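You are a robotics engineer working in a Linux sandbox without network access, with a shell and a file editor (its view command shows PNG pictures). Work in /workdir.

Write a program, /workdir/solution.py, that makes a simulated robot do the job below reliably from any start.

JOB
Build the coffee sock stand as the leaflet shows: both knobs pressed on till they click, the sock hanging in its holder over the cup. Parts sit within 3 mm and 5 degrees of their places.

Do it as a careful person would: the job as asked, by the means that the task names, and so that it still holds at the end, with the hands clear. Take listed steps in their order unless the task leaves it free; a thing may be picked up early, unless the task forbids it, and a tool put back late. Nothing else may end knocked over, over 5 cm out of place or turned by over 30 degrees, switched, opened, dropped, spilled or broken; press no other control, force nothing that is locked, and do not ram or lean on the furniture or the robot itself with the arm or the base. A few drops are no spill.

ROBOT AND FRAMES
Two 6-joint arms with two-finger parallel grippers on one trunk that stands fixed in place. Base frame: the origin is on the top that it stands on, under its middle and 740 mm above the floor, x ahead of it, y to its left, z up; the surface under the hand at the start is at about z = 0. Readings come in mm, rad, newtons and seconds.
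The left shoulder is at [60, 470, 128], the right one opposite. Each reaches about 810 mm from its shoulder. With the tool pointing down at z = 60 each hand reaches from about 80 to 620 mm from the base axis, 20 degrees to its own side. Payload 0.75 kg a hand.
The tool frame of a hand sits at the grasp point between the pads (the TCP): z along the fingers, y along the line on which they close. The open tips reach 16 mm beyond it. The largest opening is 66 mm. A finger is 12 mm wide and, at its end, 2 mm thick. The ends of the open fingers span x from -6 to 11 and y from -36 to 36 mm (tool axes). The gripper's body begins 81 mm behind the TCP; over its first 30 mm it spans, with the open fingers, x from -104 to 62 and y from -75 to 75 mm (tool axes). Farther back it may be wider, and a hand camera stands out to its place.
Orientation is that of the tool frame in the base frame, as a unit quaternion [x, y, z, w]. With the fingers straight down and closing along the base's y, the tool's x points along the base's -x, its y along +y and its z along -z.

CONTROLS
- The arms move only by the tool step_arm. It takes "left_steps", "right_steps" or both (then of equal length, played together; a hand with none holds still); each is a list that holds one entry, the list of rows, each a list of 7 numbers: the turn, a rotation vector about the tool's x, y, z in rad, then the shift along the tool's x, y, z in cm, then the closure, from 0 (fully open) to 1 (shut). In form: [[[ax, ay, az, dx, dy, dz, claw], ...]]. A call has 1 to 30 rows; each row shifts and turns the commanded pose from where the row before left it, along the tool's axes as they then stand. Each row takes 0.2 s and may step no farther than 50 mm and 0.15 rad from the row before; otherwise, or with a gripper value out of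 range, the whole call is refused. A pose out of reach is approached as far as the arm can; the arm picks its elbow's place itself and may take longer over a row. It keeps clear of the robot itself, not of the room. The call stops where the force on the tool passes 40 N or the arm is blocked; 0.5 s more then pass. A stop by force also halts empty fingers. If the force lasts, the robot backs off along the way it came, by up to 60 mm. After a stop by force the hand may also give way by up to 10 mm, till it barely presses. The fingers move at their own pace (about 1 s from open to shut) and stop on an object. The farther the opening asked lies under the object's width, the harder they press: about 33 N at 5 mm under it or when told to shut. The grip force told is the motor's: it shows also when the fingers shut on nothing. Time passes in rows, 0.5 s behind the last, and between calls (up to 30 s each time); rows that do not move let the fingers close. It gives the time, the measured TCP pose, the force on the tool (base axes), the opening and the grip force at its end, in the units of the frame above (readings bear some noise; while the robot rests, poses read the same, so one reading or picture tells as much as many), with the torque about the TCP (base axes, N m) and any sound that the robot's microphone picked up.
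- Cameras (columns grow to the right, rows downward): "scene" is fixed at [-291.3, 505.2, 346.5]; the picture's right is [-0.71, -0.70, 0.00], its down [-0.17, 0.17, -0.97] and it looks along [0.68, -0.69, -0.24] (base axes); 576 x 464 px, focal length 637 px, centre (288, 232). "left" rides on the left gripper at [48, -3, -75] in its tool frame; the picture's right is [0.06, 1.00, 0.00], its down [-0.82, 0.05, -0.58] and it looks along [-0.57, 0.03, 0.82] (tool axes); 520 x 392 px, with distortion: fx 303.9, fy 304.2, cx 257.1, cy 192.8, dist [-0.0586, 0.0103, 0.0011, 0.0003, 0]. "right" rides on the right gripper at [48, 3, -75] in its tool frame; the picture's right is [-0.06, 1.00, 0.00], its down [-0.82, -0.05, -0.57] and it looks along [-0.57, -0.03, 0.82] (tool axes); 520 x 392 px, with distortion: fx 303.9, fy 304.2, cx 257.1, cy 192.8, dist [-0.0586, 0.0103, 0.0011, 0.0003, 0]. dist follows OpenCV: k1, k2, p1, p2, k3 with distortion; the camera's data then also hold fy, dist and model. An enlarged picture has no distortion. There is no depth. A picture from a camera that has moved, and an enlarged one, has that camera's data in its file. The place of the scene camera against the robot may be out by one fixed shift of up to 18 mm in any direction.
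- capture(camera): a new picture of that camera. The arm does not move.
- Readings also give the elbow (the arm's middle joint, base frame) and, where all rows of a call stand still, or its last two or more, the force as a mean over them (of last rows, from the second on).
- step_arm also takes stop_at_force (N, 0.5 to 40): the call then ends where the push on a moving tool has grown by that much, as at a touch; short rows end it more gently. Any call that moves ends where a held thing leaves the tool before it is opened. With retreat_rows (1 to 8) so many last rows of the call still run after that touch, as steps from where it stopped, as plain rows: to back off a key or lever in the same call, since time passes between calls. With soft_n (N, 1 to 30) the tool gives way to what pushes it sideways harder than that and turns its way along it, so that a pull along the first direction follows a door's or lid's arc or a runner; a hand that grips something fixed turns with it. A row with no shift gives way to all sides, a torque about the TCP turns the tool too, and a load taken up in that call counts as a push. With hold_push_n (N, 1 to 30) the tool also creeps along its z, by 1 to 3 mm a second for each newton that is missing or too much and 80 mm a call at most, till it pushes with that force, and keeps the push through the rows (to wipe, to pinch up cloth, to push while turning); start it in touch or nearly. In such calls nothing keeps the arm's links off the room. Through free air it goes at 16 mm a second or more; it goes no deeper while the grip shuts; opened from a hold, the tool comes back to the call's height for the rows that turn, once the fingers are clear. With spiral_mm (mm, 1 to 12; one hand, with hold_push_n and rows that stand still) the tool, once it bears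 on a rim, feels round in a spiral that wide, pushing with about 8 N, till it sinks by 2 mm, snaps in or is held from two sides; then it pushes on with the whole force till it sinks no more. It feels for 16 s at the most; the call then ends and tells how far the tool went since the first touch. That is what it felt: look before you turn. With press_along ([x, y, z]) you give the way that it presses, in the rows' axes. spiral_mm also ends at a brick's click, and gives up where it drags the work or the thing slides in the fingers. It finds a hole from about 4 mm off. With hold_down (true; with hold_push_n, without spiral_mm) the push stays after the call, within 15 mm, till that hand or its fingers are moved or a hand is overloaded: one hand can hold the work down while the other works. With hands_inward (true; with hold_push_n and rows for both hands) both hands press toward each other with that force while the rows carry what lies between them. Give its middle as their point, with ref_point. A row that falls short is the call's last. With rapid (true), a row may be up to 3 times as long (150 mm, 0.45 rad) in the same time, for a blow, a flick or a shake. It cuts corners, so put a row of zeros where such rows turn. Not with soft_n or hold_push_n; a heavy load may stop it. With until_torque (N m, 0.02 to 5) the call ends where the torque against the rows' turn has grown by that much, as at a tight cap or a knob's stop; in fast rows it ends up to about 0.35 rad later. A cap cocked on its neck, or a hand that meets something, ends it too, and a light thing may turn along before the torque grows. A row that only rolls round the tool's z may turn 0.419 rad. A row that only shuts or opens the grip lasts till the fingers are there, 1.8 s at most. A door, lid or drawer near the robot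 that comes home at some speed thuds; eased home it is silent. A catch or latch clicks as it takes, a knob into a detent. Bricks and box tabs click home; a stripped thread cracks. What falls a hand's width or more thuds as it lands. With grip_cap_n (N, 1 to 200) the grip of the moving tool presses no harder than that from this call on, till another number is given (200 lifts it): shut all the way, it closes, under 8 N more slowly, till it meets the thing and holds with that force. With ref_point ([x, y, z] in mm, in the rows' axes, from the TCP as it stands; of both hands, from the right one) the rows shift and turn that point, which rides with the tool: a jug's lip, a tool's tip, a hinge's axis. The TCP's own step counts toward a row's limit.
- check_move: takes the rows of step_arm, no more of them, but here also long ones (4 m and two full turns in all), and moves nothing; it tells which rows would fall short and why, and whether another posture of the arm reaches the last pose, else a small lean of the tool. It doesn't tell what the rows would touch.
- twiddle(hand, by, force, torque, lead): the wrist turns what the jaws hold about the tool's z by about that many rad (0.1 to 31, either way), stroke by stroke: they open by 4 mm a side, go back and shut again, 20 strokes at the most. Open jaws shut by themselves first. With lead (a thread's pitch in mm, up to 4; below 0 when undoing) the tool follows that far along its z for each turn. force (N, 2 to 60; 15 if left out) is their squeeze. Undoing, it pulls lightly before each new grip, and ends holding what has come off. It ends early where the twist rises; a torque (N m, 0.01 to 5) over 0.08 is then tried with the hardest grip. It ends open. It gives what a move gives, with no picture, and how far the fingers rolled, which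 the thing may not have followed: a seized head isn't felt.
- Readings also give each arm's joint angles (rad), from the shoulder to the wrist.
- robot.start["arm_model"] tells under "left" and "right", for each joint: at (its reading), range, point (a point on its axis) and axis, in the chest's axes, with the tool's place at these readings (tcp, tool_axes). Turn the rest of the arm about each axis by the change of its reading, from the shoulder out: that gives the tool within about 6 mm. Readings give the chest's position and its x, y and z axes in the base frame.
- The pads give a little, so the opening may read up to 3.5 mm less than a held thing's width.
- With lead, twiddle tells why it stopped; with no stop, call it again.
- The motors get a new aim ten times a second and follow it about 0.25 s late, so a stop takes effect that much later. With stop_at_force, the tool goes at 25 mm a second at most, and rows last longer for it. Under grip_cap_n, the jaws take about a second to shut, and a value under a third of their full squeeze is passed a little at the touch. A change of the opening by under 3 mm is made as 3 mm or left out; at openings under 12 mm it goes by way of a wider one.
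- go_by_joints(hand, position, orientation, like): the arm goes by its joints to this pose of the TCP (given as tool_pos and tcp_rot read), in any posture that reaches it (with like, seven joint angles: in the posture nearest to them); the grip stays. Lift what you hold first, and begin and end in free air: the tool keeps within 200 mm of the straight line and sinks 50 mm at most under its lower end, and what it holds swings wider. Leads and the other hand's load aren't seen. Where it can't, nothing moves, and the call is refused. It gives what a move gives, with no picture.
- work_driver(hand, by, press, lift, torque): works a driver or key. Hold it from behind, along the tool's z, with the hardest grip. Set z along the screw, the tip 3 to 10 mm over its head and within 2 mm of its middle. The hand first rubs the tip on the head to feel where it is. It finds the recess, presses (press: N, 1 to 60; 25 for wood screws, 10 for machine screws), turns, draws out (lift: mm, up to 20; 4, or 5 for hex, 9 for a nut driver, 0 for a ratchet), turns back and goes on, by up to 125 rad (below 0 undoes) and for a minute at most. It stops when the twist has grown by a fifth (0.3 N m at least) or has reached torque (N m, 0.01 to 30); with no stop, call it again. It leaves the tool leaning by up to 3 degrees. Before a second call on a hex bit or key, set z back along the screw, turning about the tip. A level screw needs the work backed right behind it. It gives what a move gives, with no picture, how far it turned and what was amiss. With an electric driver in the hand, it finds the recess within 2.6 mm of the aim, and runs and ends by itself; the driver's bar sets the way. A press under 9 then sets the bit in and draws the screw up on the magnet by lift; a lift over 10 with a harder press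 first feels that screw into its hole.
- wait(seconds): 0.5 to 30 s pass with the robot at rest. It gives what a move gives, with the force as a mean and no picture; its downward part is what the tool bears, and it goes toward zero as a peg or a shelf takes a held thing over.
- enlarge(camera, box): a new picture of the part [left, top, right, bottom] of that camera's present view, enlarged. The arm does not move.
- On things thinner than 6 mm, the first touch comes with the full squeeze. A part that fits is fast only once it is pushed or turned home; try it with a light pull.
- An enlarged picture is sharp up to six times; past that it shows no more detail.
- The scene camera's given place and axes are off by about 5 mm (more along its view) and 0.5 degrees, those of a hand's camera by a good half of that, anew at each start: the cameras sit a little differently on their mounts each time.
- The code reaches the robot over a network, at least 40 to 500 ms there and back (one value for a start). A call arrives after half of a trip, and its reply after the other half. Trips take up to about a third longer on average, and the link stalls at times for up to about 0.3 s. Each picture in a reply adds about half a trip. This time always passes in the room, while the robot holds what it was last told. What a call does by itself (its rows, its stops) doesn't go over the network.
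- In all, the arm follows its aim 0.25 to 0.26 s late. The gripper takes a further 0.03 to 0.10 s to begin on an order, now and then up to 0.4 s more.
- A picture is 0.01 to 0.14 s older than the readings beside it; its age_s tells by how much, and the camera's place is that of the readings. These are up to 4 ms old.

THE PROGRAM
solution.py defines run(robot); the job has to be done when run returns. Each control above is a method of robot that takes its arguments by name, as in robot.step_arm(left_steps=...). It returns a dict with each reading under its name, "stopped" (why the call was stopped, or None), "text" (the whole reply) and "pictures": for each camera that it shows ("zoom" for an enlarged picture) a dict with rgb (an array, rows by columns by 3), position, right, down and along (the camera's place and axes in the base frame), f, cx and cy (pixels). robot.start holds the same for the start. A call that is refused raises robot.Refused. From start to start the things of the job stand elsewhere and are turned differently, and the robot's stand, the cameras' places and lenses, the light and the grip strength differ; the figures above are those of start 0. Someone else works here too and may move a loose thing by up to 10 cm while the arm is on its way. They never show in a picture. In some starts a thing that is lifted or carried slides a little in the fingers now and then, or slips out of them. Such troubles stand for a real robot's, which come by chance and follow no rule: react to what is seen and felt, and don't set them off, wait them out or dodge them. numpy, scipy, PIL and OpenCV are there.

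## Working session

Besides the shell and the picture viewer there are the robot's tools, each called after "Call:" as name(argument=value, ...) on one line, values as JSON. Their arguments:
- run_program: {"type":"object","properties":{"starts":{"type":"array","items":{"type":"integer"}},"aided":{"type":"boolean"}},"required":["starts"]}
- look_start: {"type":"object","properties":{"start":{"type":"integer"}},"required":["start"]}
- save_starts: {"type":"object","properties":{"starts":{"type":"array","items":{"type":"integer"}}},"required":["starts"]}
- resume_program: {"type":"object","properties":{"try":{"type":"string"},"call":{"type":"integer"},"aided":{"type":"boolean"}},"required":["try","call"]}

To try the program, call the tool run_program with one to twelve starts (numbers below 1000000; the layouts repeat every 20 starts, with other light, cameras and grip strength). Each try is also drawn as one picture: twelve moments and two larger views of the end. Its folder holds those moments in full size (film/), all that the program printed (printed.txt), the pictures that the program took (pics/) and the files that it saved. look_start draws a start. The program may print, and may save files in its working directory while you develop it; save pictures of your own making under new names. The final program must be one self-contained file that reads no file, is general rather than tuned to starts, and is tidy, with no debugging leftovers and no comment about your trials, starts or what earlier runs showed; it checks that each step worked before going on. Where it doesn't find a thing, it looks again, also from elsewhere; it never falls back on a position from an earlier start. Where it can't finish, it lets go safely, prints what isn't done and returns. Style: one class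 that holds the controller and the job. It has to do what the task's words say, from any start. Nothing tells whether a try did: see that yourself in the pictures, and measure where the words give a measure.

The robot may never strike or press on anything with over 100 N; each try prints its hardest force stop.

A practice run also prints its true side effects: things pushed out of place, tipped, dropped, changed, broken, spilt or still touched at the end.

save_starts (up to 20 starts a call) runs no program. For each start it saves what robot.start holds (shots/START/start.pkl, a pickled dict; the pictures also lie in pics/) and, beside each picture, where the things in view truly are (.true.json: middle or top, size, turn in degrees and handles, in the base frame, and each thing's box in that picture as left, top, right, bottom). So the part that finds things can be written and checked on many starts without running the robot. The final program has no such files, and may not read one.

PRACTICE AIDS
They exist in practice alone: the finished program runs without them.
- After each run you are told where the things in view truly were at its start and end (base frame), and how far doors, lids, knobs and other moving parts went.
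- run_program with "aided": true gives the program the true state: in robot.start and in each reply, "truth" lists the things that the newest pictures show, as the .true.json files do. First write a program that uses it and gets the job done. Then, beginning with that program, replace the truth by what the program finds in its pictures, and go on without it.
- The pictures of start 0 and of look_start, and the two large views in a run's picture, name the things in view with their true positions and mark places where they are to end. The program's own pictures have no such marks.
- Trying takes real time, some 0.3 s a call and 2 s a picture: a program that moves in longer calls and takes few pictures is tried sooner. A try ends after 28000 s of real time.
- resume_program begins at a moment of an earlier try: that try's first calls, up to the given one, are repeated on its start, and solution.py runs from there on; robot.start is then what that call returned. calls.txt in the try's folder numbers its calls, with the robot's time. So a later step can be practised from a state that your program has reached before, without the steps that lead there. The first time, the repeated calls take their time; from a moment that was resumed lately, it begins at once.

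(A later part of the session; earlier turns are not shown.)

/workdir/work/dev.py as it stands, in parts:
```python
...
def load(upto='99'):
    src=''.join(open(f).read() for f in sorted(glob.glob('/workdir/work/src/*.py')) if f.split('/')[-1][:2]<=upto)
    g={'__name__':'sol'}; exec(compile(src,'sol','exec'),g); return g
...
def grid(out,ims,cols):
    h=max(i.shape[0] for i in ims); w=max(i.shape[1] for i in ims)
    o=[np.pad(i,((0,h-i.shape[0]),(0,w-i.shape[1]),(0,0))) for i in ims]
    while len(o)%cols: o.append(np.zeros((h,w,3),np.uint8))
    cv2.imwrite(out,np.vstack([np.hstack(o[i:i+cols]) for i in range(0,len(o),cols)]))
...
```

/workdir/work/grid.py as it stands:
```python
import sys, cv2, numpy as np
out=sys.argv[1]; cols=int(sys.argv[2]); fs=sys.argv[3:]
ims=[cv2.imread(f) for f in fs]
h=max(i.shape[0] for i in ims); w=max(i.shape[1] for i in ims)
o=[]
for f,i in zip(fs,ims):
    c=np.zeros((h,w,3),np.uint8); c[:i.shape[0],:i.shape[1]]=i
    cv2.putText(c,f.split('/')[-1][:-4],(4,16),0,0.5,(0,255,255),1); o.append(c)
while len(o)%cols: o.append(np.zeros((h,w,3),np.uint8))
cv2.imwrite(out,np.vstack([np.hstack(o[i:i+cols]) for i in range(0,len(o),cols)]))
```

```bash
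cd /workdir; ls runs runs/013_start8 | head -120; cut -c1-230 runs/013_start8/log.txt | sed -n '60,260p'
```

```text
runs:
002_start1
003_start10
004_start0
005_start0
006_start10
006_start19
006_start4
006_start8
007_start16
007_start4
007_start7
008_start0
008_start5
009_start0
010_start0
011_start0
011_start8
012_start0
012_start8
013_start8

runs/013_start8:
calls.txt
film
film.png
kept.pkl
log.txt
m000_l_fingers.jpg
m000_r_fingers.jpg
m006_l_fingers.jpg
m007_l_base.jpg
m008_l_holder.jpg
m009_l_sock.jpg
m011_l_fingers.jpg
m012_l_base.jpg
m013_l_cup.jpg
m014_l_holder.jpg
m015_l_sock.jpg
m018_r_fingers.jpg
m019_r_base.jpg
m020_r_post.jpg
m021_r_post.jpg
m022_r_knob.jpg
m023_r_knob.jpg
m024_r_cup.jpg
m026_r_fingers.jpg
m027_r_base.jpg
m028_r_post.jpg
m029_r_post.jpg
m030_r_knob.jpg
m031_r_knob.jpg
m032_r_cup.jpg
m036_r_base.jpg
m041_r_base.jpg
m043_r_base.jpg
m045_r_base.jpg
m047_r_base.jpg
m052_r_base.jpg
m056_l_post.jpg
m059_l_post.jpg
m064_l_post.jpg
m069_l_post.jpg
m073_r_base.jpg
m073_r_post.jpg
m080_r_base.jpg
m080_r_post.jpg
m090_r_base.jpg
m090_r_post.jpg
m093_r_base.jpg
m093_r_post.jpg
m096_r_base.jpg
m096_r_post.jpg
m099_r_base.jpg
m099_r_post.jpg
m102_r_base.jpg
m102_r_post.jpg
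m105_r_base.jpg
m105_r_post.jpg
m108_r_base.jpg
m108_r_post.jpg
m112_r_base.jpg
m112_r_post.jpg
m115_r_base.jpg
m115_r_post.jpg
m117_l_post.jpg
m120_l_post.jpg
m123_l_post.jpg
m128_l_post.jpg
m132_r_base.jpg
m132_r_post.jpg
m136_r_base.jpg
m136_r_post.jpg
m146_r_base.jpg
m146_r_post.jpg
m149_r_base.jpg
m149_r_post.jpg
m152_r_base.jpg
m152_r_post.jpg
m155_r_base.jpg
m155_r_post.jpg
m158_r_base.jpg
m158_r_post.jpg
m161_r_base.jpg
m161_r_post.jpg
m164_r_base.jpg
m164_r_post.jpg
m168_r_base.jpg
m168_r_post.jpg
m171_r_base.jpg
m171_r_post.jpg
pics
printed.txt
solution.py
  #48 t63 r 2 rows [216.7 -13.2  51.8] lag [-2  2  7 10 -6  1] F [-1.1 -2.6 -2.1] w 7.4 27.8   
  #49 t64 r 3 rows [217.1 -13.3  51.8] lag [-2  2  5  5 -3  1] F [ 0.1 -0.6 -1.6] w 7.4 28.3   
  #50 t66 r 7 rows [217.6 -13.5  51.8] lag [-2  2  5  8 -3  1] F [-1.2 -0.4  1.5] w 28.4 0.0   
  #51 t68 r 6 rows [217.6 -13.6 110. ] lag [ -2 -37   1   8  -3   1] F [-0.2 -1.1 -5.1] w 28.4 0.2   
#52 MEAS right base ok sup 0.91 n 239 slack 19.0 sur 1 off [-0.1  0.3 -0.9] [-0.4 -1.9 -0.8] -> (234.3 -41.7 -0.2) yaw -7.4 tilt 0.1 [([235.0, -42.0, 18.0], -8.0, 0)] 0.1s
  #53 t71 r 7 rows [218.1 -12.7 111.7] lag [ -2 -37   5   8  -5   1] F [-0.8 -0.4 -4.3] w 66.0 0.1   
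  #54 t75 r 19 rows [ 213.9 -317.3  325.7] lag [ 5  0  1 -4  5  2] F [3.8 4.  4.5] w 66.0 0.0   
  #55 t77 l 6 rows [275.4 253.3 268.1] lag [-8 22  5  5 -9 -4] F [0.4 0.4 3.8] w 66.0 0.2   
#56 MEAS left post ok sup 0.79 n 270 slack 11.2 sur 2 off [-0.1 -0.4 -0. ] [-0.9 -0.   0.1] -> (348.0 171.4 29.7) yaw -91.3 tilt 0.2 [([350.0, 170.0, 121.0], -90.0, 0)] 0.2s
  #57 t80 l 7 rows [276.2 252.4 266.7] lag [-6 22 -2  3  0 -1] F [ 1.1 -0.8  5.7] w 50.0 0.0   
  #58 t82 l 7 rows [332.5 186.9 261.6] lag [ -5  19 -14   3  -4  -5] F [-4.1  4.9 -3.7] w 50.0 0.1   
#59 MEAS left post ok sup 0.64 n 176 slack 8.2 sur 2 off [0.2 0.2 3.3] [-0.2 -0.5  1.1] -> (348.3 171.1 29.8) yaw -91.2 tilt 0.1 [([350.0, 170.0, 121.0], -90.0, 0)] 0.3s
  #60 t84 l 5 rows [349.7 169.1 210.9] lag [-3 15  9 -1 -7  0] F [ 0.3 -1.5  3.8] w 50.0 0.1   
  #61 t85 l 2 rows [347.5 170.4 205.2] lag [ 0 -7  6 -4 -3  2] F [ 4.3 -5.7  3.4] w 50.0 0.1   
  #62 t86 l 2 rows [348.1 172.2 204.9] lag [ -2 -11  -8   3   2  -4] F [ 0.6 -3.3 -2.7] w 50.0 0.0   
  #63 t87 l 2 rows [347.7 171.2 205.5] lag [ -5 -14 -11   5   2  -7] F [ 3.  -2.8 -1.5] w 50.0 0.1   
#64 MEAS left post ok sup 0.78 n 176 slack 6.8 sur 3 off [ 0.1  0.  -9. ] [-0.1 -1.  -0.1] -> (348.5 170.7 29.8) yaw -92.2 tilt 0.1 [([350.0, 170.0, 121.0], -90.0, 0)] 0.1s
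  #65 t88 l 2 rows [348.2 170.9 206.5] lag [ -6 -16 -13   4   6  -5] F [ 0.3  1.1 -5.7] w 50.0 0.1   
  #66 t91 l 7 rows [347.8 171.3 206.9] lag [ -6 -16 -11   4   1  -5] F [-0.1  0.4  0.1] w 25.6 27.9   
  #67 t92 l 3 rows [347.8 171.3 206.3] lag [-2 -9 -7  3  3 -6] F [ 0.8 -2.2  0.1] w 25.6 28.0   
  #68 t94 l 7 rows [347.7 171.8 244.1] lag [ -3 -13 -21   3  11  -5] F [-0.1 -0.6 -6. ] w 25.6 28.1   
#69 MEAS left post ok sup 0.78 n 162 slack 10.1 sur 0 off [-0.3 -0.4 -0. ] [ 1.2 -0.8 -0.7] -> (347.9 172.3 67.2) yaw -92.2 tilt 0.3 [([350.0, 171.0, 159.0], -90.0, 0)] 0.1s
in hand (57.7 0.4 167.2) yaw -132.3 tilt 160.9
  #70 t97 l 12 rows [307.1 -50.7 257.7] lag [-1  3  4 -3 -4  1] F [-6.2 14.  -8.7] w 25.6 28.4   
  #71 t100 r 10 rows [ 242.6 -171.5  188.9] lag [ 0 14  7  4 -1 -3] F [1.1 0.5 3.7] w 66.0 0.0   
#73 MEAS right base ok sup 0.73 n 351 slack 9.2 sur 3 off [-0.1 -0.3 -0.8] [ 0.4 -0.3  0.5] -> (233.4 -42.3 -0.1) yaw -8.0 tilt 0.1 [([235.0, -42.0, 18.0], -8.0, 0)] 0.3s
#73 MEAS right post ok sup 0.65 n 258 slack 10.0 sur 16 off [-1.8  0.8 -0.1] [ 1.5  0.4 -0.2] -> (307.9 -53.4 81.3) yaw -110.8 tilt 0.9 [([309.0, -52.0, 172.0], -109.0, 0)] 0.6s
TIP-HOLE [ 0.2 -0.9 33.1] tilt 0.9
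  #74 t102 l 3 rows [309.4 -53.4 225.3] lag [ -1 -19 -10  -5   7   0] F [  7.1 -16.3   8.1] w 25.6 27.9   
  #75 t104 l 2 rows [307.  -51.4 236.6] lag [ -1 -22  -6 -12  -4   0] F [-1.   5.6 -6.1] w 25.6 28.4   
  #76 t104 l 2 rows [307.3 -54.  233.6] lag [ -1 -26   5  -9  -7   0] F [  6.6 -15.    4.9] w 25.6 28.0   
  #77 t106 l 2 rows [307.6 -52.8 230. ] lag [  0 -25 -11  -4   6  -1] F [  8.3 -17.3   5.4] w 25.6 28.1   
  #78 t107 l 2 rows [307.2 -52.9 235.6] lag [  1 -21 -19  -5   7  -3] F [-0.2  0.8 -5.1] w 25.6 28.2   
#80 MEAS right base ok sup 0.79 n 335 slack 3.5 sur 1 off [-0.  -0.2 -0.1] [-0.  -0.1  0.1] -> (233.2 -42.3 0.1) yaw -8.1 tilt 0.2 [([235.0, -42.0, 18.0], -8.0, 0)] 0.1s
#80 MEAS right post ok sup 0.51 n 303 slack 7.9 sur 5 off [ 0.8  0.  -2.1] [-0.2  1.9 -1.7] -> (307.1 -51.1 57.1) yaw -111.0 tilt 0.4 [([308.0, -53.0, 149.0], -109.0, 1)] 0.7s
TIP-HOLE [-0.4  1.9  8.9] tilt 0.4
  #81 t109 l 2 rows [307.5 -53.3 227.2] lag [  2 -30  -6 -11  -1  -2] F [  7.7 -17.5   5.9] w 25.6 28.0   
  #82 t110 l 2 rows [307.4 -53.1 227.2] lag [  4 -35  -2 -13  -4  -2] F [-2.3  3.4 -6.5] w 25.6 28.5   
  #83 t111 l 2 rows [307.  -53.3 227.2] lag [  6 -40   2 -13  -7  -2] F [ 2.7 -6.4 -1.2] w 25.6 28.1   
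  #84 t112 l 2 rows [307.3 -53.1 234. ] lag [  3 -29  -4  -6   4  -2] F [  7.4 -16.3   6.3] w 25.6 27.9   
  #85 t113 l 2 rows [308.5 -50.1 235.4] lag [ -2   0 -13  -5   5  -2] F [-4.  11.4 -8.7] w 25.6 28.2   
  #86 t114 l 2 rows [307.1 -52.7 235. ] lag [ -2   4   1 -13  -5  -2] F [-6.1 14.5 -7.6] w 25.6 27.8   
  #87 t115 l 2 rows [306.4 -53.1 229.4] lag [  0   5   7 -11  -5  -2] F [-3.9  8.4 -4.8] w 25.6 27.4   
  #88 t116 l 2 rows [306.3 -53.4 227.3] lag [ 2  4 -1 -3 -1 -4] F [ 3.  -6.   4.9] w 25.6 27.9   
#90 MEAS right base ok sup 0.75 n 306 slack 3.1 sur 4 off [-0.  -0.2 -0.3] [0.1 0.1 0.1] -> (233.0 -42.4 0.1) yaw -8.2 tilt 0.1 [([235.0, -42.0, 18.0], -8.0, 0)] 0.1s
#90 MEAS right post ok sup 0.60 n 374 slack 7.4 sur 6 off [-0.5  0.3  3.1] [ 0.7  0.6 -0.3] -> (305.8 -54.1 51.4) yaw -110.9 tilt 0.4 [([308.0, -54.0, 143.0], -109.0, 0)] 0.6s
TIP-HOLE [-1.5 -1.   3. ] tilt 0.4
  #91 t118 l 4 rows [308.4 -53.6 217.4] lag [ -2 -26  12  -2  -8  -3] F [  6.5 -12.9   5. ] w 25.6 27.1   
#93 MEAS right base ok sup 0.78 n 324 slack 2.9 sur 18 off [-0.6 -0.2 -0.1] [ 0.2  0.6 -0.3] -> (232.7 -42.2 0.1) yaw -8.2 tilt 0.2 [([235.0, -42.0, 18.0], -8.0, 0)] 0.1s
#93 MEAS right post FAIL sup 0.35 n 211 slack 4.6 sur -1 off [0. 0. 0.] [0. 0. 0.] -> (307.9 -52.2 40.5) yaw -110.9 tilt 0.5 [([310.0, -54.0, 132.0], -109.0, 1)] 0.3s
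TIP-HOLE [ 1.   0.9 -7.9] tilt 0.5
  #94 t120 l 2 rows [307.6 -52.7 208.2] lag [ -4 -36  10  -3 -10  -8] F [  8.3 -16.9   5.1] w 25.6 27.7   
#96 MEAS right base ok sup 0.88 n 316 slack 2.7 sur 22 off [-0.7 -0.2 -0.1] [ 0.2  0.7 -0.4] -> (232.3 -42.0 0.2) yaw -8.3 tilt 0.2 [([235.0, -42.0, 18.0], -8.0, 0)] 0.1s
#96 MEAS right post ok sup 0.51 n 319 slack 6.0 sur 33 off [  0.3   0.  -12.4] [ 0.2 -1.5  0.1] -> (306.7 -50.8 30.6) yaw -112.8 tilt 0.9 [([309.0, -53.0, 123.0], -109.0, 1)] 0.3s
TIP-HOLE [  0.7   1.8 -17.9] tilt 0.9
  #97 t122 l 3 rows [306.1 -51.9 207.5] lag [ -4 -36   3 -11  -4  -7] F [  8.2 -16.3   4.6] w 25.6 27.9   
#99 MEAS right base ok sup 0.88 n 314 slack 2.6 sur 17 off [-0.6 -0.2 -0.1] [ 0.2  0.7 -0.5] -> (231.6 -41.6 0.2) yaw -8.1 tilt 0.2 [([235.0, -42.0, 18.0], -8.0, 0)] 0.1s
#99 MEAS right post ok sup 0.58 n 360 slack 5.1 sur 1 off [ 0.1  0.1 -0.5] [-0.7 -0.2  0.7] -> (306.0 -51.5 30.7) yaw -112.7 tilt 0.2 [([308.0, -53.0, 123.0], -109.0, 0)] 0.3s
TIP-HOLE [  0.3   0.7 -17.8] tilt 0.2
  #100 t124 l 2 rows [305.7 -51.9 208.5] lag [ -4 -38   9 -12  -9  -7] F [  7.6 -13.5   4.2] w 25.6 28.2   
#102 MEAS right base ok sup 0.88 n 312 slack 2.5 sur 12 off [-0.5 -0.2 -0. ] [ 0.2  0.7 -0.5] -> (231.4 -41.6 0.2) yaw -8.1 tilt 0.3 [([235.0, -42.0, 18.0], -8.0, 0)] 0.1s
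#102 MEAS right post FAIL sup 0.38 n 240 slack 3.6 sur -1 off [0. 0. 0.] [0. 0. 0.] -> (306.1 -52.0 31.6) yaw -112.7 tilt 0.1 [([308.0, -53.0, 123.0], -109.0, 0)] 0.3s
TIP-HOLE [  0.6   0.1 -16.9] tilt 0.1
  #103 t126 l 3 rows [305.3 -51.4 206. ] lag [ -5 -36  12 -13 -12  -6] F [  8.2 -15.4   5.2] w 25.6 28.0   
#105 MEAS right base ok sup 0.89 n 320 slack 2.4 sur 12 off [-0.5 -0.2 -0.1] [ 0.2  0.6 -0.4] -> (231.1 -41.5 0.2) yaw -8.2 tilt 0.3 [([235.0, -42.0, 18.0], -8.0, 0)] 0.2s
#105 MEAS right post FAIL sup 0.36 n 226 slack 4.8 sur -1 off [0. 0. 0.] [0. 0. 0.] -> (305.6 -51.7 29.1) yaw -112.6 tilt 0.0 [([308.0, -53.0, 121.0], -109.0, 0)] 0.3s
TIP-HOLE [  0.3   0.3 -19.4] tilt 0.0
  #106 t128 l 2 rows [305.2 -51.5 206.5] lag [ -5 -23   0 -13   0  -6] F [  8.  -14.6   6.2] w 25.6 28.4   
#108 MEAS right base ok sup 0.88 n 313 slack 2.4 sur 6 off [-0.3 -0.1  0. ] [ 0.2  0.5 -0.4] -> (231.0 -41.4 0.2) yaw -8.1 tilt 0.3 [([235.0, -42.0, 18.0], -8.0, 0)] 0.2s
#108 MEAS right post FAIL sup 0.54 n 337 slack 5.6 sur 76 off [ 2.2 -0.8  1.8] [-5.2 -5.6  8.6] -> (306.2 -53.2 29.6) yaw -112.5 tilt 0.5 [([308.0, -53.0, 121.0], -109.0, 0)] 0.4s
TIP-HOLE [  1.1  -1.4 -18.9] tilt 0.5
  #109 t130 l 3 rows [305.1 -51.  206.6] lag [-2 -6 -5 -4  3 -4] F [-1.9  5.5 -5.8] w 25.6 28.3   
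  #110 t132 l 7 rows [304.9 -50.5 206.5] lag [-2 -6 -5 -4  0 -4] F [-3.8  7.3 -5.1] w 49.6 0.1   
#112 MEAS right base ok sup 0.88 n 313 slack 2.3 sur 6 off [-0.3 -0.1 -0. ] [ 0.1  0.5 -0.3] -> (230.9 -41.4 0.2) yaw -8.1 tilt 0.3 [([235.0, -42.0, 18.0], -8.0, 0)] 0.1s
#112 MEAS right post ok sup 0.47 n 297 slack 16.2 sur 32 off [ 2.8 -3.1 40.3] [ -9.6 -12.1  17. ] -> (301.4 -58.8 42.2) yaw -74.4 tilt 3.6 [([309.0, -52.0, 121.0], -109.0, 0)] 0.7s
TIP-HOLE [-5.3 -8.2 -6.2] tilt 3.6
  #113 t135 l 5 rows [298.7 -32.6 248.7] lag [  0 -29 -14  -6   2  -1] F [ 0.1  0.2 -5.6] w 49.6 0.1   
#115 MEAS right base ok sup 0.88 n 312 slack 2.2 sur 6 off [-0.3 -0.1 -0. ] [ 0.2  0.6 -0.4] -> (233.1 -39.2 0.1) yaw -8.1 tilt 0.3 [([235.0, -42.0, 18.0], -8.0, 0)] 0.1s
#115 MEAS right post ok sup 0.46 n 301 slack 6.5 sur 4 off [ 0.4 -0.3  2.1] [-2.1 -3.5  4.1] -> (301.4 -58.9 43.9) yaw -73.4 tilt 3.8 [([309.0, -52.0, 121.0], -109.0, 0)] 0.8s
TIP-HOLE [-6.2 -9.6 -4.6] tilt 3.8
  #116 t141 l 17 rows [264.  321.9 275.2] lag [-10  -2  -1   6   1 -10] F [ 4.1 -4.   5.5] w 49.6 0.0   
#117 MEAS left post ok sup 0.79 n 265 slack 11.4 sur 1 off [-0.2 -0.2  0.1] [-0.3  0.3 -0.3] -> (348.4 249.5 29.8) yaw -89.4 tilt 0.2 [([350.0, 245.0, 121.0], -90.0, 0)] 0.2s
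  #118 t143 l 7 rows [264.3 321.9 275.5] lag [-10  -2  -1   6   1 -10] F [ 3.3 -3.4  4.5] w 49.6 0.1   
  #119 t145 l 5 rows [331.3 263.3 264.3] lag [-14  17 -12   9  -3 -14] F [-3.1  3.2 -1.9] w 49.6 0.2   
#120 MEAS left post ok sup 0.68 n 167 slack 8.3 sur 2 off [ 0.1  0.4 -2.7] [-1.1 -0.1  0.4] -> (348.4 249.3 29.8) yaw -90.0 tilt 0.1 [([350.0, 245.0, 121.0], -90.0, 0)] 0.3s
  #121 t147 l 6 rows [348.6 245.7 208.7] lag [-10  12   5   9   2 -14] F [ 0.  -1.5  4.2] w 49.6 0.0   
  #122 t148 l 2 rows [348.4 249.5 205.8] lag [ -3 -11   4   5   8  -6] F [ 6.3 -4.3  1.8] w 49.6 0.0   
#123 MEAS left post ok sup 0.69 n 155 slack 6.8 sur 4 off [0.2 0.2 9.7] [ 0.6 -0.8 -0.7] -> (348.6 249.0 29.9) yaw -89.1 tilt 0.1 [([350.0, 245.0, 121.0], -90.0, 0)] 0.3s
  #124 t150 l 2 rows [347.7 249.3 205.8] lag [ -6 -13 -10   6   8  -8] F [ 1.7 -1.6 -4. ] w 49.6 0.1   
  #125 t152 l 7 rows [347.7 249.3 205.8] lag [ -6 -13 -10   6   8  -8] F [ 1.3 -1.2 -1.5] w 25.6 28.0   
  #126 t153 l 3 rows [347.7 249.3 205.8] lag [-2 -9 -5  3  3 -4] F [ 0.5 -1.5 -0.5] w 25.6 28.2   
  #127 t155 l 7 rows [348.5 250.7 245.8] lag [ -9 -11 -18   7  12 -10] F [ 0.  -1.5 -5.2] w 25.6 27.8   
#128 MEAS left post ok sup 0.68 n 146 slack 10.1 sur 0 off [-0.  -0.2  0. ] [ 0.9 -0.6 -0.5] -> (349.1 250.1 69.6) yaw -89.0 tilt 0.1 [([350.0, 246.0, 161.0], -90.0, 0)] 0.1s
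in hand (57.6 1.0 166.5) yaw -127.6 tilt 160.6
  #129 t159 l 16 rows [157.8 -24.9 250.9] lag [  1  11 -17 -11   0   5] F [-1.   9.9 -4.3] w 25.6 27.5   
  #130 t162 r 9 rows [ 169.3 -130.6  160.1] lag [ -6  17   7  13  -4 -19] F [0.9 0.1 3.2] w 66.0 0.0   
#132 MEAS right base ok sup 0.63 n 357 slack 7.0 sur 27 off [-0.   0.8  0.6] [-1.  -0.6 -0. ] -> (234.1 -38.1 0.2) yaw -7.9 tilt 0.3 [([235.0, -42.0, 18.0], -8.0, 0)] 0.5s
#132 MEAS right post ok sup 0.73 n 313 slack 9.0 sur 3 off [-0.4 -0.1 -2.2] [-0.5  1.6 -1. ] -> (159.5 -25.0 74.8) yaw -129.6 tilt 0.7 [([159.0, -29.0, 165.0], -130.0, 1)] 0.5s
TIP-HOLE [ 0.1  2.8 26.9] tilt 0.7
  #133 t164 l 3 rows [158.9 -28.2 235.6] lag [  6  11  -3 -15   2   7] F [-0.2  1.6  0.7] w 25.6 28.3   
  #134 t165 l 2 rows [159.7 -27.2 234.6] lag [  5   8  -1 -11   7  -6] F [-0.5  0.6  0.4] w 25.6 28.7   
#136 MEAS right base ok sup 0.65 n 345 slack 2.8 sur 12 off [0.1 0.6 0.3] [-0.3 -0.1  0.2] -> (234.1 -38.2 0.3) yaw -7.8 tilt 0.3 [([235.0, -42.0, 18.0], -8.0, 0)] 0.1s
#136 MEAS right post ok sup 0.61 n 354 slack 5.6 sur 17 off [1.  0.  3.7] [-0.  -1.6  2.2] -> (160.0 -27.7 58.5) yaw -129.1 tilt 0.2 [([161.0, -32.0, 149.0], -130.0, 0)] 0.3s
TIP-HOLE [ 0.2 -0.1 10.6] tilt 0.2
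  #137 t167 l 2 rows [159.4 -26.6 224.2] lag [  6 -14  -2 -13  -1   3] F [ 0.9 -9.6  4. ] w 25.6 28.4   
  #138 t168 l 2 rows [160.4 -26.4 224.2] lag [  5 -21  -3 -11  -3   5] F [ 0.1 -6.4 -0.6] w 25.6 27.9   
  #139 t169 l 2 rows [161.2 -28.2 226. ] lag [  1 -25  -5 -11   5  -1] F [  1.7 -10.    1.5] w 25.6 28.0   
  #140 t170 l 2 rows [158.9 -25.2 224.8] lag [  2 -30  -7 -17   2   7] F [ 0.4 -1.3 -4.7] w 25.6 28.3   
  #141 t171 l 2 rows [158.4 -26.6 228. ] lag [  8 -31  -7 -17  -7   9] F [ 0.6 -2.2 -2.9] w 25.6 28.0   
  #142 t172 l 2 rows [159.9 -27.2 231. ] lag [  9 -26   0 -17  -2   9] F [  1.3 -11.8   4. ] w 25.6 28.1   
  #143 t173 l 2 rows [160.5 -24.8 228.7] lag [  5  -4  -3 -14   2   5] F [-0.1  2.  -3.8] w 25.6 28.4   
  #144 t174 l 2 rows [160.8 -26.6 231.8] lag [  0   1  -9 -10  -2  -1] F [-0.7  5.8 -2.7] w 25.6 28.2   
#146 MEAS right base ok sup 0.68 n 353 slack 2.6 sur 15 off [-0.1  0.6  0.2] [-0.1  0.1 -0.1] -> (234.2 -38.1 0.2) yaw -7.9 tilt 0.3 [([235.0, -42.0, 18.0], -8.0, 0)] 0.1s
#146 MEAS right post FAIL sup 0.29 n 175 slack 7.2 sur -1 off [0. 0. 0.] [0. 0. 0.] -> (161.4 -29.2 55.8) yaw -129.0 tilt 0.5 [([161.0, -32.0, 146.0], -130.0, 0)] 0.6s
TIP-HOLE [ 1.7 -1.7  7.8] tilt 0.5
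  #147 t177 l 5 rows [160.2 -28.9 224. ] lag [  1   4   5 -15   6  -2] F [ 1.5 -4.5  9.1] w 25.6 28.0   
#149 MEAS right base ok sup 0.85 n 369 slack 2.5 sur 13 off [-0.1  0.6  0.2] [-0.1  0.3 -0.2] -> (234.2 -38.1 0.3) yaw -7.8 tilt 0.3 [([235.0, -42.0, 18.0], -8.0, 0)] 0.1s
#149 MEAS right post ok sup 0.67 n 417 slack 7.5 sur 49 off [1.7 0.3 2.8] [-1.  -0.5  3.8] -> (160.2 -29.4 47.6) yaw -129.1 tilt 0.2 [([161.0, -34.0, 139.0], -130.0, 0)] 0.6s
TIP-HOLE [ 0.2 -1.9 -0.1] tilt 0.2
  #150 t180 l 5 rows [159.4 -24.8 223.3] lag [  4   1  13 -19  -1   4] F [ 2.  -8.8 10.7] w 25.6 28.1   
#152 MEAS right base ok sup 0.77 n 369 slack 2.4 sur 11 off [-0.2  0.5  0.2] [ 0.   0.4 -0.4] -> (234.4 -38.0 0.0) yaw -7.8 tilt 0.5 [([235.0, -42.0, 18.0], -8.0, 0)] 0.1s
#152 MEAS right post ok sup 0.61 n 390 slack 4.5 sur 2 off [-0.3  0.1  2.8] [-0.1  0.5 -0.8] -> (160.1 -29.5 47.6) yaw -128.9 tilt 1.0 [([160.0, -33.0, 139.0], -130.0, 1)] 0.3s
TIP-HOLE [ 0.2 -2.2 -0.2] tilt 1.0
  #153 t183 l 7 rows [160.7 -27.5 223.4] lag [  4  42  22 -14   8   8] F [ 1.1 -3.5 21. ] w 25.6 28.3   
#155 MEAS right base ok sup 0.82 n 356 slack 2.3 sur 6 off [-0.1  0.4  0.1] [ 0.   0.3 -0.4] -> (234.4 -38.0 0.1) yaw -7.8 tilt 0.5 [([235.0, -42.0, 18.0], -8.0, 0)] 0.1s
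#155 MEAS right post FAIL sup 0.53 n 337 slack 4.3 sur 119 off [ 1.9  0.4 -2.5] [-1.1  7.9 -1.3] -> (161.2 -36.6 47.9) yaw -128.8 tilt 2.5 [([161.0, -34.0, 139.0], -130.0, 0)] 0.3s
TIP-HOLE [ 1.2 -9.8  0.1] tilt 2.5
  #156 t185 l 7 rows [160.4 -24.9 216.5] lag [-1 63 22 -9 18 -1] F [ 0.7  0.7 22.5] w 25.8 28.1   
#158 MEAS right base ok sup 0.85 n 360 slack 2.2 sur 7 off [-0.1  0.4  0.2] [ 0.1  0.4 -0.3] -> (234.4 -38.0 0.1) yaw -7.8 tilt 0.5 [([235.0, -42.0, 18.0], -8.0, 0)] 0.1s
#158 MEAS right post FAIL sup 0.21 n 133 slack 5.2 sur -1 off [0. 0. 0.] [0. 0. 0.] -> (161.5 -30.7 40.9) yaw -128.8 tilt 1.4 [([161.0, -32.0, 139.0], -127.0, 1)] 0.3s
TIP-HOLE [ 1.5 -3.6 -7. ] tilt 1.4
  #159 t188 l 6 rows [160.1 -25.6 213. ] lag [ -1  81  24 -12  16   0] F [ 1.  -1.2 30.4] w 26.0 27.7   
#161 MEAS right base ok sup 0.81 n 347 slack 2.2 sur 5 off [-0.   0.3  0.1] [ 0.   0.3 -0.4] -> (234.4 -38.0 0.1) yaw -7.8 tilt 0.5 [([235.0, -42.0, 18.0], -8.0, 0)] 0.1s
#161 MEAS right post FAIL sup 0.47 n 300 slack 5.7 sur 158 off [ 0.3  0.2 -4.2] [-1.   2.  10.1] -> (160.8 -31.5 37.4) yaw -128.7 tilt 1.4 [([160.0, -33.0, 139.0], -125.0, 1)] 0.3s
TIP-HOLE [  0.8  -4.4 -10.5] tilt 1.4
  #162 t190 l 5 rows [159.4 -25.5 198. ] lag [  1  75  21 -12  19   2] F [-0.1  1.6 25.5] w 22.4 27.7   
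#164 MEAS right base ok sup 0.82 n 343 slack 2.1 sur 5 off [-0.1  0.3  0.1] [ 0.1  0.3 -0.3] -> (234.4 -38.0 0.1) yaw -7.8 tilt 0.5 [([235.0, -42.0, 18.0], -8.0, 0)] 0.1s
#164 MEAS right post FAIL sup 0.17 n 87 slack 6.3 sur -1 off [0. 0. 0.] [0. 0. 0.] -> (159.1 -25.1 22.3) yaw -128.7 tilt 0.7 [([160.0, -31.0, 139.0], -124.0, 2)] 0.6s
TIP-HOLE [ -1.    2.7 -25.6] tilt 0.7
  #165 t192 l 3 rows [158.2 -25.8 198. ] lag [  6   9   5 -10   3  11] F [-1.   3.1  5.7] w 22.4 27.8   
  #166 t195 l 7 rows [159.  -24.7 196.2] lag [  6   9   0 -15   3  11] F [ 1.  -3.2  3.3] w 50.4 0.1   
#168 MEAS right base ok sup 0.90 n 362 slack 2.1 sur 31 off [-0.2  0.3  0.1] [-0.   0.2 -1.2] -> (234.5 -37.9 0.1) yaw -7.8 tilt 0.5 [([235.0, -42.0, 18.0], -8.0, 0)] 0.1s
#168 MEAS right post FAIL sup 0.04 n 31 slack 16.2 sur -1 off [0. 0. 0.] [0. 0. 0.] -> (158.6 -25.3 22.3) yaw -128.5 tilt 0.0  0.7s
TIP-HOLE [ -1.5   2.2 -25.6] tilt 0.0
  #169 t198 l 6 rows [155.8  -8.3 243.2] lag [  4 -26 -16 -15  10   9] F [ 0.  -1.  -3.9] w 50.4 0.1   
#171 MEAS right base ok sup 0.91 n 361 slack 2.0 sur 26 off [-0.2  0.3  0.1] [ 0.   0.1 -1.1] -> (234.5 -37.9 0.0) yaw -7.8 tilt 0.5 [([235.0, -42.0, 18.0], -8.0, 0)] 0.1s
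#171 MEAS right post FAIL sup 0.04 n 29 slack 16.2 sur -1 off [0. 0. 0.] [0. 0. 0.] -> (158.6 -25.3 22.3) yaw -128.5 tilt 0.0  0.7s
TIP-HOLE [ -1.5   2.1 -25.5] tilt 0.0
left offset [ 0.9  0.  -0.1 -2.   0.7 -0.6] wob [-0.   0.   0.   0.   0.2 -0. ] sh [ 59.5 474.5 128.2] mount [ 46.1  -4.3 -77.7]
right offset [-0.4 -0.1 -0.2  3.4 -0.1 -1.9] wob [ 0.2  0.   0.2 -0.4 -0.3  0.5] sh [  62.5 -472.8  128.1] mount [ 47.8   5.2 -72.6]
    base (234.5 -37.9 0.0) yaw -7.8 tilt 0.5
    post (158.6 -25.3 22.3) yaw -128.5 tilt 0.0
    post (301.7 -58.9 44.2) yaw -73.0 tilt 3.7
    knob (223.4 258.7 10.1) yaw -88.3 tilt 0.1
    knob (281.7 259.1 10.1) yaw -95.2 tilt 0.0
    cup (265.5 154.6 9.8) yaw 105.3 tilt 0.2
    holder (244.0 -289.0 20.0) yaw -90.0 tilt 0.0
    sock (355.9 -235.0 110.0) yaw -91.0 tilt 0.1
```

View /workdir/runs/013_start8/film.png

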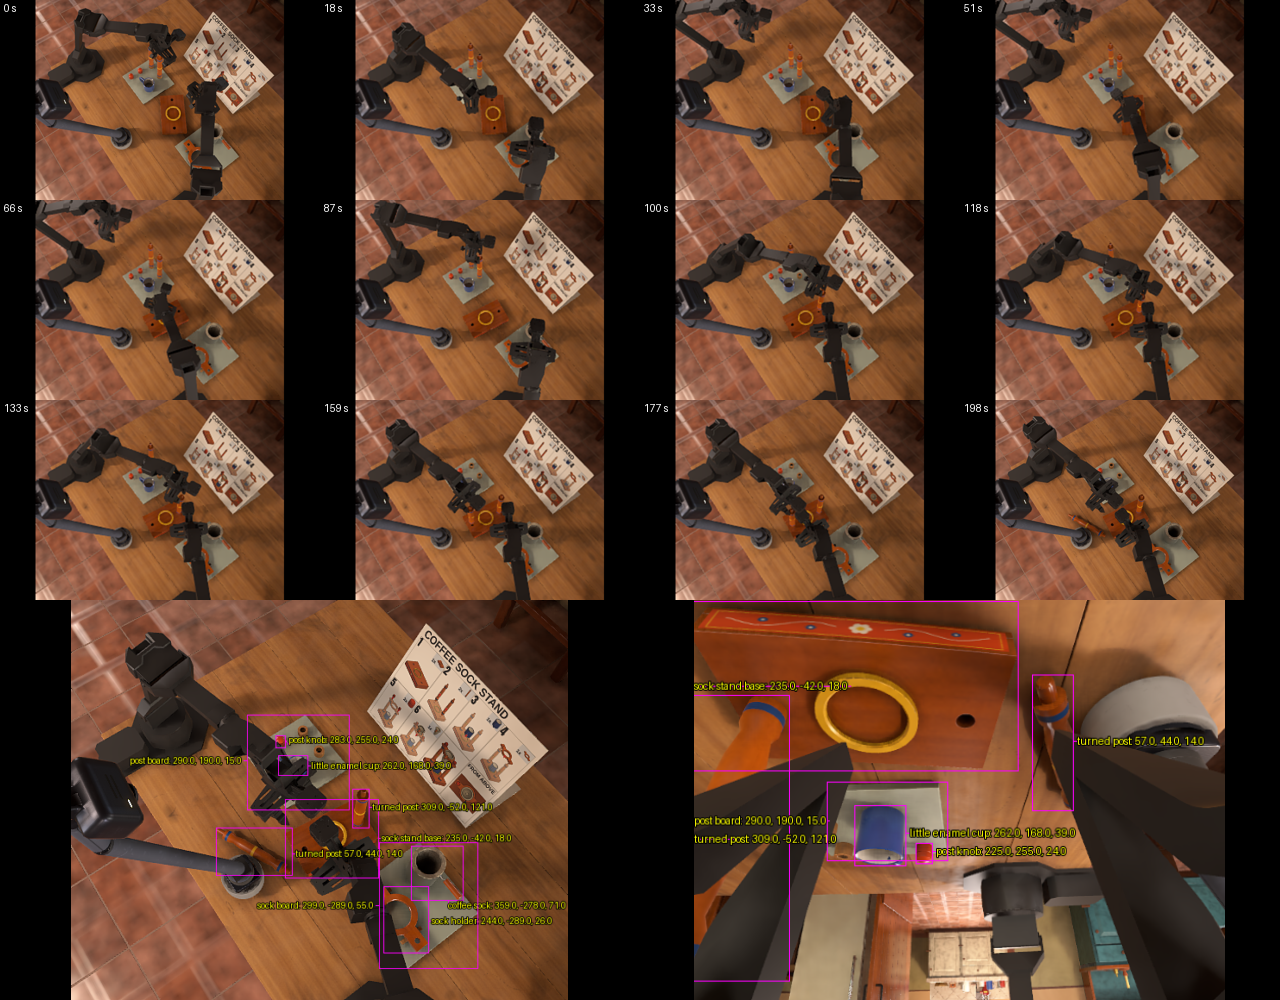

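```bash
cd /workdir/runs/013_start8; python /workdir/work/grid.py /workdir/work/g.png 1 m146_r_post.jpg m149_r_post.jpg m112_r_post.jpg
```

```text
(no output)
```

View /workdir/work/g.png

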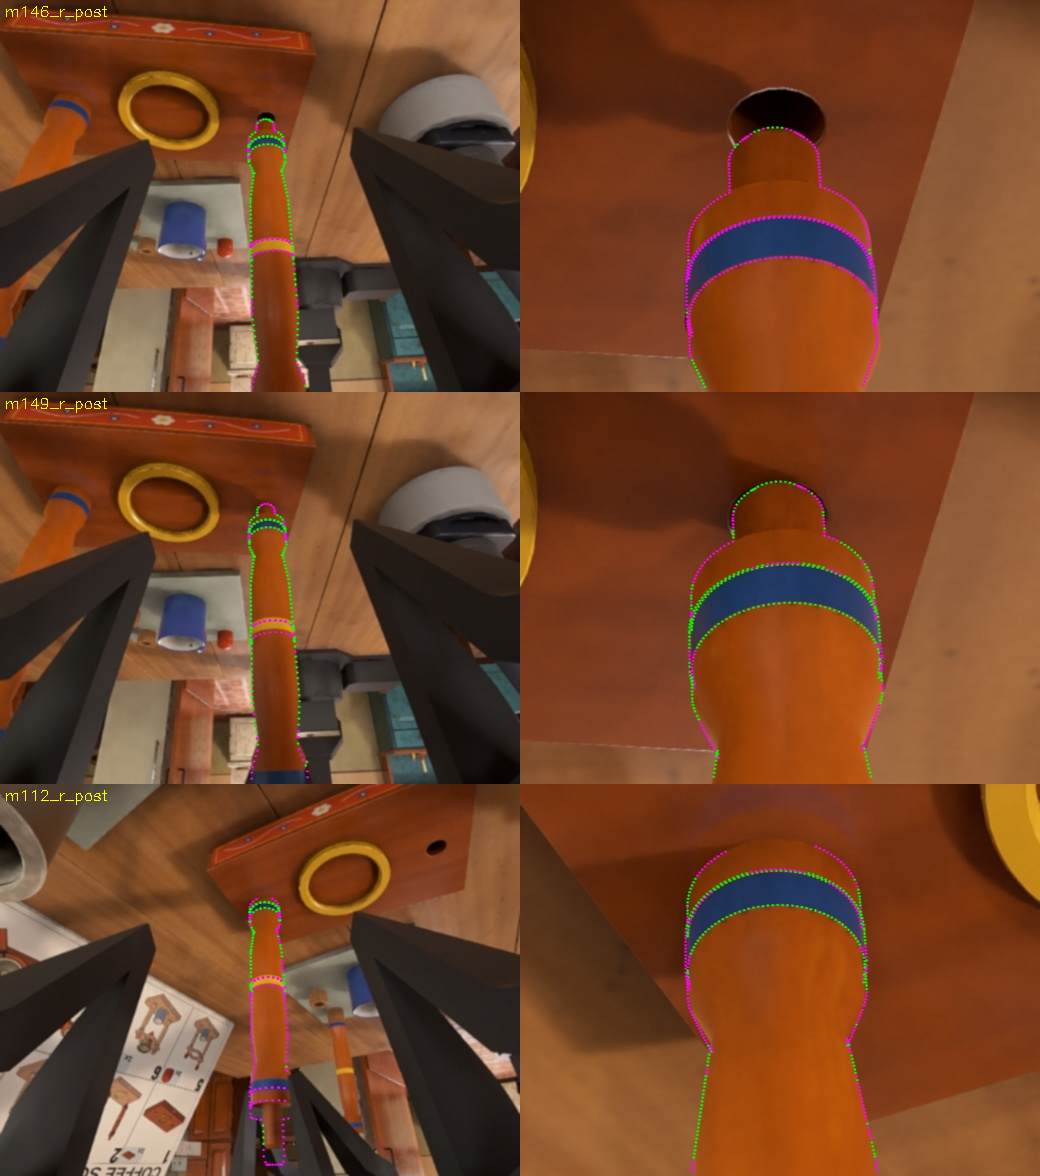

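```bash
cd /workdir; sed -n '140,150p' runs/013_start8/calls.txt | cut -c1-200; cat > solution.py <<'EOF'
import numpy as np, pickle
from scipy.spatial.transform import Rotation as R
np.set_printoptions(precision=1,suppress=True,linewidth=200)
def run(robot):
    r=robot.start
    def post(r):
        return [(t['centre'],t['tilt']) for t in r.get('truth',[]) if t['name'] in('turned post','sock stand base') and t['centre'][0]<250]
    def show(r,tag):
        print(tag,r['time_s'],r['left_tool_pos'],r['left_contact_force'],r['left_gripper_width'],r['stopped'],post(robot.capture(camera='right')))
    def axes(r): return R.from_quat(r['left_tcp_rot']).as_matrix()
    def move(r,d,n=3,**k):
        s=axes(r).T@np.array(d)/10/n
        return robot.step_arm(left_steps=[[[0,0,0,*map(float,s),1.0]]*n],**k)
    r=robot.wait(seconds=0.5); show(r,'start')
    for off in ([0,-2,0],[3,0,0],[-3,3,0]):
        r=move(r,off); show(r,'off')
        down=[float(v) for v in axes(r).T@[0,0,-1]]
        r=robot.step_arm(left_steps=[[[0,0,0,0,0,0,1.0]]*5],hold_push_n=8,spiral_mm=5,press_along=down)
        print([l for l in r['text'].split('\n') if not l.startswith(('left_','right_','chest','time'))],[k for k in r if not k.startswith(('left_','right_'))])
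        show(r,'spiral')
        r=move(r,[0,0,38],6); show(r,'up')
EOF
```

```text
140 170.2 s step_arm
141 171.2 s step_arm
142 172.3 s step_arm
143 173.3 s step_arm
144 174.3 s step_arm
145 174.4 s capture
146 174.6 s enlarge
147 177.0 s step_arm
148 177.3 s capture
149 177.5 s enlarge
150 179.9 s step_arm
```

Call:
resume_program(try="013_start8", call=144, aided=true)

```text
start 8: the program ran to its end; ended at 242 s after 20 calls; force stops 0; side effects: drip post0 is still touched; picture: runs/014_start8/film.png
truly, at the start (base frame, mm): sock stand base middle [278.0, -46.0, 18.0], turned 58.0 degrees; turned post middle [350.0, 245.0, 121.0], turned -90.0 degrees; turned post middle [350.0, 170.0, 121.0], turned -90.0 degrees; sock holder middle [244.0, -289.0, 26.0], turned -90.0 degrees; coffee sock middle [359.0, -278.0, 71.0], turned -90.0 degrees; little enamel cup middle [262.0, 168.0, 39.0], turned 105.0 degrees; post knob middle [225.0, 255.0, 24.0], turned -90.0 degrees; post knob middle [283.0, 255.0, 24.0], turned -90.0 degrees; post board middle [290.0, 190.0, 15.0], turned -90.0 degrees; sock board middle [299.0, -289.0, 55.0], turned -90.0 degrees; sock stand leaflet middle [630.0, -11.0, 133.0], turned -91.0 degrees
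truly, at the end (base frame, mm): sock stand base middle [235.0, -42.0, 18.0], turned -8.0 degrees; turned post middle [142.0, -27.0, 164.0], turned -122.0 degrees; turned post middle [309.0, -52.0, 121.0], turned -109.0 degrees; sock holder middle [244.0, -289.0, 26.0], turned -90.0 degrees; coffee sock middle [359.0, -278.0, 71.0], turned -90.0 degrees; little enamel cup middle [262.0, 168.0, 39.0], turned 105.0 degrees; post knob middle [225.0, 255.0, 24.0], turned -90.0 degrees; post knob middle [283.0, 255.0, 24.0], turned -90.0 degrees; sock board middle [299.0, -289.0, 55.0], turned -90.0 degrees; post board middle [290.0, 190.0, 15.0], turned -90.0 degrees
start 175.4 [160.3, -33.4, 231.5] [-1.5, 5.7, -3.5] 25.6 None [([235.0, -42.0, 18.0], 0), ([161.0, -32.0, 146.0], 0)]
off 176.8 [160.2, -35.0, 235.0] [-1.8, 11.0, -5.6] 25.6 None [([235.0, -42.0, 18.0], 0), ([161.0, -35.0, 150.0], 1)]
["left joints allow a turn about the tool's z of: [2.967, -2.967]", 'the left tool went since the first touch: [-5.8, 0.4, -3.1]'] ['stopped', 'text', 'time_s', "left joints allow a turn about the tool's z of", 'the left tool went since the first touch', 'chest position', 'chest axes', 'truth', 'pictures']
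spiral 195.2 [155.0, -37.9, 221.4] [2.4, -7.3, 14.5] 25.8 None [([235.0, -42.0, 18.0], 0), ([159.0, -38.0, 139.0], 2)]
up 197.2 [151.5, -32.5, 245.2] [-1.9, 11.4, -6.1] 25.8 None [([235.0, -42.0, 18.0], 0), ([155.0, -33.0, 163.0], 2)]
off 198.6 [152.1, -33.8, 244.8] [-2.4, 10.1, -6.4] 25.8 None [([235.0, -42.0, 18.0], 0), ([155.0, -34.0, 163.0], 2)]
["left joints allow a turn about the tool's z of: [2.967, -2.967]", 'the left tool went since the first touch: [-6.3, 1.8, -3.6]'] ['stopped', 'text', 'time_s', "left joints allow a turn about the tool's z of", 'the left tool went since the first touch', 'chest position', 'chest axes', 'truth', 'pictures']
spiral 217.6 [147.3, -35.7, 217.7] [2.1, -7.8, 13.3] 25.8 None [([235.0, -42.0, 18.0], 0), ([153.0, -37.0, 139.0], 4)]
up 219.6 [146.1, -30.1, 242.0] [-2.0, 11.3, -6.4] 25.8 None [([235.0, -42.0, 18.0], 0), ([150.0, -32.0, 164.0], 4)]
off 221.0 [144.3, -30.2, 241.3] [2.2, -6.5, 2.5] 25.8 None [([235.0, -42.0, 18.0], 0), ([149.0, -32.0, 163.0], 4)]
["left joints allow a turn about the tool's z of: [2.967, -2.967]", 'the left tool went since the first touch: [-7.0, 1.0, -3.7]'] ['stopped', 'text', 'time_s', "left joints allow a turn about the tool's z of", 'the left tool went since the first touch', 'chest position', 'chest axes', 'truth', 'pictures']
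spiral 239.6 [137.1, -29.7, 214.1] [0.2, -8.7, 14.3] 25.8 None [([235.0, -42.0, 18.0], 0), ([144.0, -31.0, 139.0], 5)]
up 241.6 [135.6, -24.3, 238.9] [-2.1, 9.7, -5.2] 25.8 None [([235.0, -42.0, 18.0], 0), ([142.0, -27.0, 164.0], 6)]
```

```bash
cd /workdir/work; cat calib.py; cat > t11.py <<'EOF'
from dev import *
K=pickle.load(open('/workdir/runs/013_start8/kept.pkl','rb'))
print([(k['n'],k['name'],round(k['pics'][-1]['f'])) for k in K if k['name']!='fingers'][:60])
def pic(n,name,i=-1): return [k for k in K if k['n']==n and k['name']==name][0]['pics'][i]['rgb'][:,:,::-1]
ims=[cv2.resize(pic(146,'post')[60:260,130:400],None,fx=2,fy=2,interpolation=cv2.INTER_CUBIC),pic(73,'post'),pic(59,'post'),pic(22,'knob'),pic(24,'cup'),pic(14,'holder')]
grid('g.png',ims,3)
EOF
python t11.py; python - <<'EOF'
import json
for t in json.load(open('/workdir/shots/0/pics/000_scene.true.json'))['things']: print({k:v for k,v in t.items() if k!='box'})
EOF
```

```text
from dev import *
import inspect
from scipy.spatial import cKDTree
def calib(maker,data,free,extra=lambda d:[],iters=4,fixed={},prior=1.0):
    par={k:v.default for k,v in inspect.signature(maker).parameters.items()}; par.update(fixed)
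    poses=[d[1] for d in data]
    for it in range(iters):
        H=np.eye(len(free))/prior**2; g=np.zeros(len(free)); sup=[];res=[]
        for i,d in enumerate(data):
            v=d[0]; sh=maker(**par)+extra(d)
            f=fit_shape([v],sh,poses[i],slack=1.5,lean=2,spin=2); poses[i]=f.pose; sup.append(f.support)
            if f.support<0.3: continue
            e=visible_edges(v,sh,f.pose,[],3.0); off,sc,hid=match_edges(v,e,5)
            w=sc/(1+(off/1.5)**2)**2; res.append(np.median(np.abs(off[sc>.15])))
            J=edge_slopes(v,e.points,e.normal,f.pose[:3,3]); K=[]
            gap=max(3.0*np.linalg.norm(f.pose[:3,3]-v.eye)/v.focal[0],.7)
            P0,_=shape_edges(maker(**par),f.pose,v.eye,gap); dd,i0=cKDTree(P0).query(e.points)
            for k in free:
                p2=dict(par); p2[k]+=0.004
                P,Tn=shape_edges(maker(**p2),f.pose,v.eye,gap); d2,idx=cKDTree(P).query(e.points)
                x=np.sum((project(v,P[idx])-e.pixels)*e.normal,1)/0.004
                x[(d2>0.1)|(dd>1e-6)]=0
                K.append(x)
            K=np.array(K).T; A=J.T@(J*w[:,None])+np.diag([100,100,100,.01,.01,.01]); B=J.T@(K*w[:,None])
            H+=K.T@(K*w[:,None])-B.T@np.linalg.solve(A,B); g+=K.T@(w*off)-B.T@np.linalg.solve(A,J.T@(w*off))
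        dx=np.linalg.solve(H,g); sd=np.sqrt(np.diag(np.linalg.inv(H)))
        for k,x in zip(free,dx): par[k]+=float(x)
        print('sup %.3f res %.3f'%(np.mean(sup),np.mean(res)),' '.join('%s=%.2f'%(k,par[k]) for k in free) if it==iters-1 or it==0 else '')
    print('   sd',dict(zip(free,np.round(sd,2).tolist())))
    return par,poses
if __name__=='__main__':
    F=pickle.load(open('fits.pkl','rb'))
    D=lambda c:[(make_view(e['pic']),p,s) for s,n,e,g,p,sup in F if n[0]==c]
    calib(make_base,D('b'),['ro','ri','ch','h','rh','span','co'])
    calib(make_holder,D('h'),['ri','w','rh','span','ro'])
    calib(make_post,D('p'),['a','b','c','d','e','f','rc','rb','rn','rp','n0','n1','n2'],lambda d:SOCKET)
    calib(make_sock,D('s'),['ri','zt','c','r0','r1','r2','h0','h1','hz','hr'],lambda d:CAN if d[2]!=10 else [])
    calib(make_cup,D('c'),['ri','rb','zb','zi','ct'])
    calib(make_knob,D('k'),['r2','z2','r3','z3'])
[(7, 'base', 304), (8, 'holder', 752), (9, 'sock', 616), (12, 'base', 474), (13, 'cup', 717), (14, 'holder', 709), (15, 'sock', 831), (19, 'base', 304), (20, 'post', 704), (21, 'post', 648), (22, 'knob', 1230), (23, 'knob', 1319), (24, 'cup', 1165), (27, 'base', 456), (28, 'post', 858), (29, 'post', 782), (30, 'knob', 1781), (31, 'knob', 1778), (32, 'cup', 1469), (36, 'base', 304), (41, 'base', 304), (43, 'base', 304), (45, 'base', 304), (47, 'base', 304), (52, 'base', 304), (56, 'post', 524), (59, 'post', 645), (64, 'post', 405), (69, 'post', 390), (73, 'base', 1804), (73, 'post', 1804), (80, 'base', 1806), (80, 'post', 1806), (90, 'base', 1806), (90, 'post', 1806), (93, 'base', 1804), (93, 'post', 1804), (96, 'base', 1806), (96, 'post', 1806), (99, 'base', 1804), (99, 'post', 1804), (102, 'base', 1804), (102, 'post', 1804), (105, 'base', 1806), (105, 'post',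 1806), (108, 'base', 1804), (108, 'post', 1804), (112, 'base', 1806), (112, 'post', 1806), (115, 'base', 1804), (115, 'post', 1804), (117, 'post', 529), (120, 'post', 661), (123, 'post', 407), (128, 'post', 387), (132, 'base', 1572), (132, 'post', 1572), (136, 'base', 1566), (136, 'post', 1566), (146, 'base', 1566)]
{'name': 'sock stand base', 'centre': [334.0, -108.0, 18.0], 'size': [200.0, 120.0, 36.0], 'yaw': -91.0, 'tilt': 0, 'foot_top_z': [0.0, 36.0]}
{'name': 'turned post', 'centre': [350.0, 195.0, 121.0], 'size': [27.0, 27.0, 218.0], 'yaw': -90.0, 'tilt': 0, 'foot_top_z': [12.0, 230.0]}
{'name': 'turned post', 'centre': [350.0, 120.0, 121.0], 'size': [27.0, 27.0, 218.0], 'yaw': -90.0, 'tilt': 0, 'foot_top_z': [12.0, 230.0]}
{'name': 'sock holder', 'centre': [236.0, -350.0, 26.0], 'size': [188.0, 96.0, 12.0], 'yaw': -86.0, 'tilt': 0, 'foot_top_z': [20.0, 32.0]}
{'name': 'coffee sock', 'centre': [350.0, -330.0, 71.0], 'size': [143.0, 76.0, 116.0], 'yaw': -86.0, 'tilt': 0, 'foot_top_z': [13.0, 129.0]}
{'name': 'little enamel cup', 'centre': [276.0, 79.0, 39.0], 'size': [95.0, 58.0, 58.0], 'yaw': -95.0, 'tilt': 0, 'foot_top_z': [10.0, 68.0], 'handles': [[272.0, 39.0, 43.0]]}
{'name': 'post knob', 'centre': [225.0, 205.0, 24.0], 'size': [26.0, 26.0, 27.0], 'yaw': -90.0, 'tilt': 0, 'foot_top_z': [10.0, 37.0]}
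{'name': 'post knob', 'centre': [283.0, 205.0, 24.0], 'size': [26.0, 26.0, 27.0], 'yaw': -90.0, 'tilt': 0, 'foot_top_z': [10.0, 37.0]}
{'name': 'post board', 'centre': [290.0, 140.0, 15.0], 'size': [200.0, 200.0, 30.0], 'yaw': -90.0, 'tilt': 0, 'foot_top_z': [0.0, 30.0]}
{'name': 'sock board', 'centre': [291.0, -346.0, 55.0], 'size': [220.0, 220.0, 110.0], 'yaw': -86.0, 'tilt': 0, 'foot_top_z': [0.0, 110.0]}
{'name': 'sock stand leaflet', 'centre': [576.0, -15.0, 133.0], 'size': [420.0, 193.0, 265.0], 'yaw': -85.0, 'tilt': 0, 'foot_top_z': [0.0, 265.0]}
```

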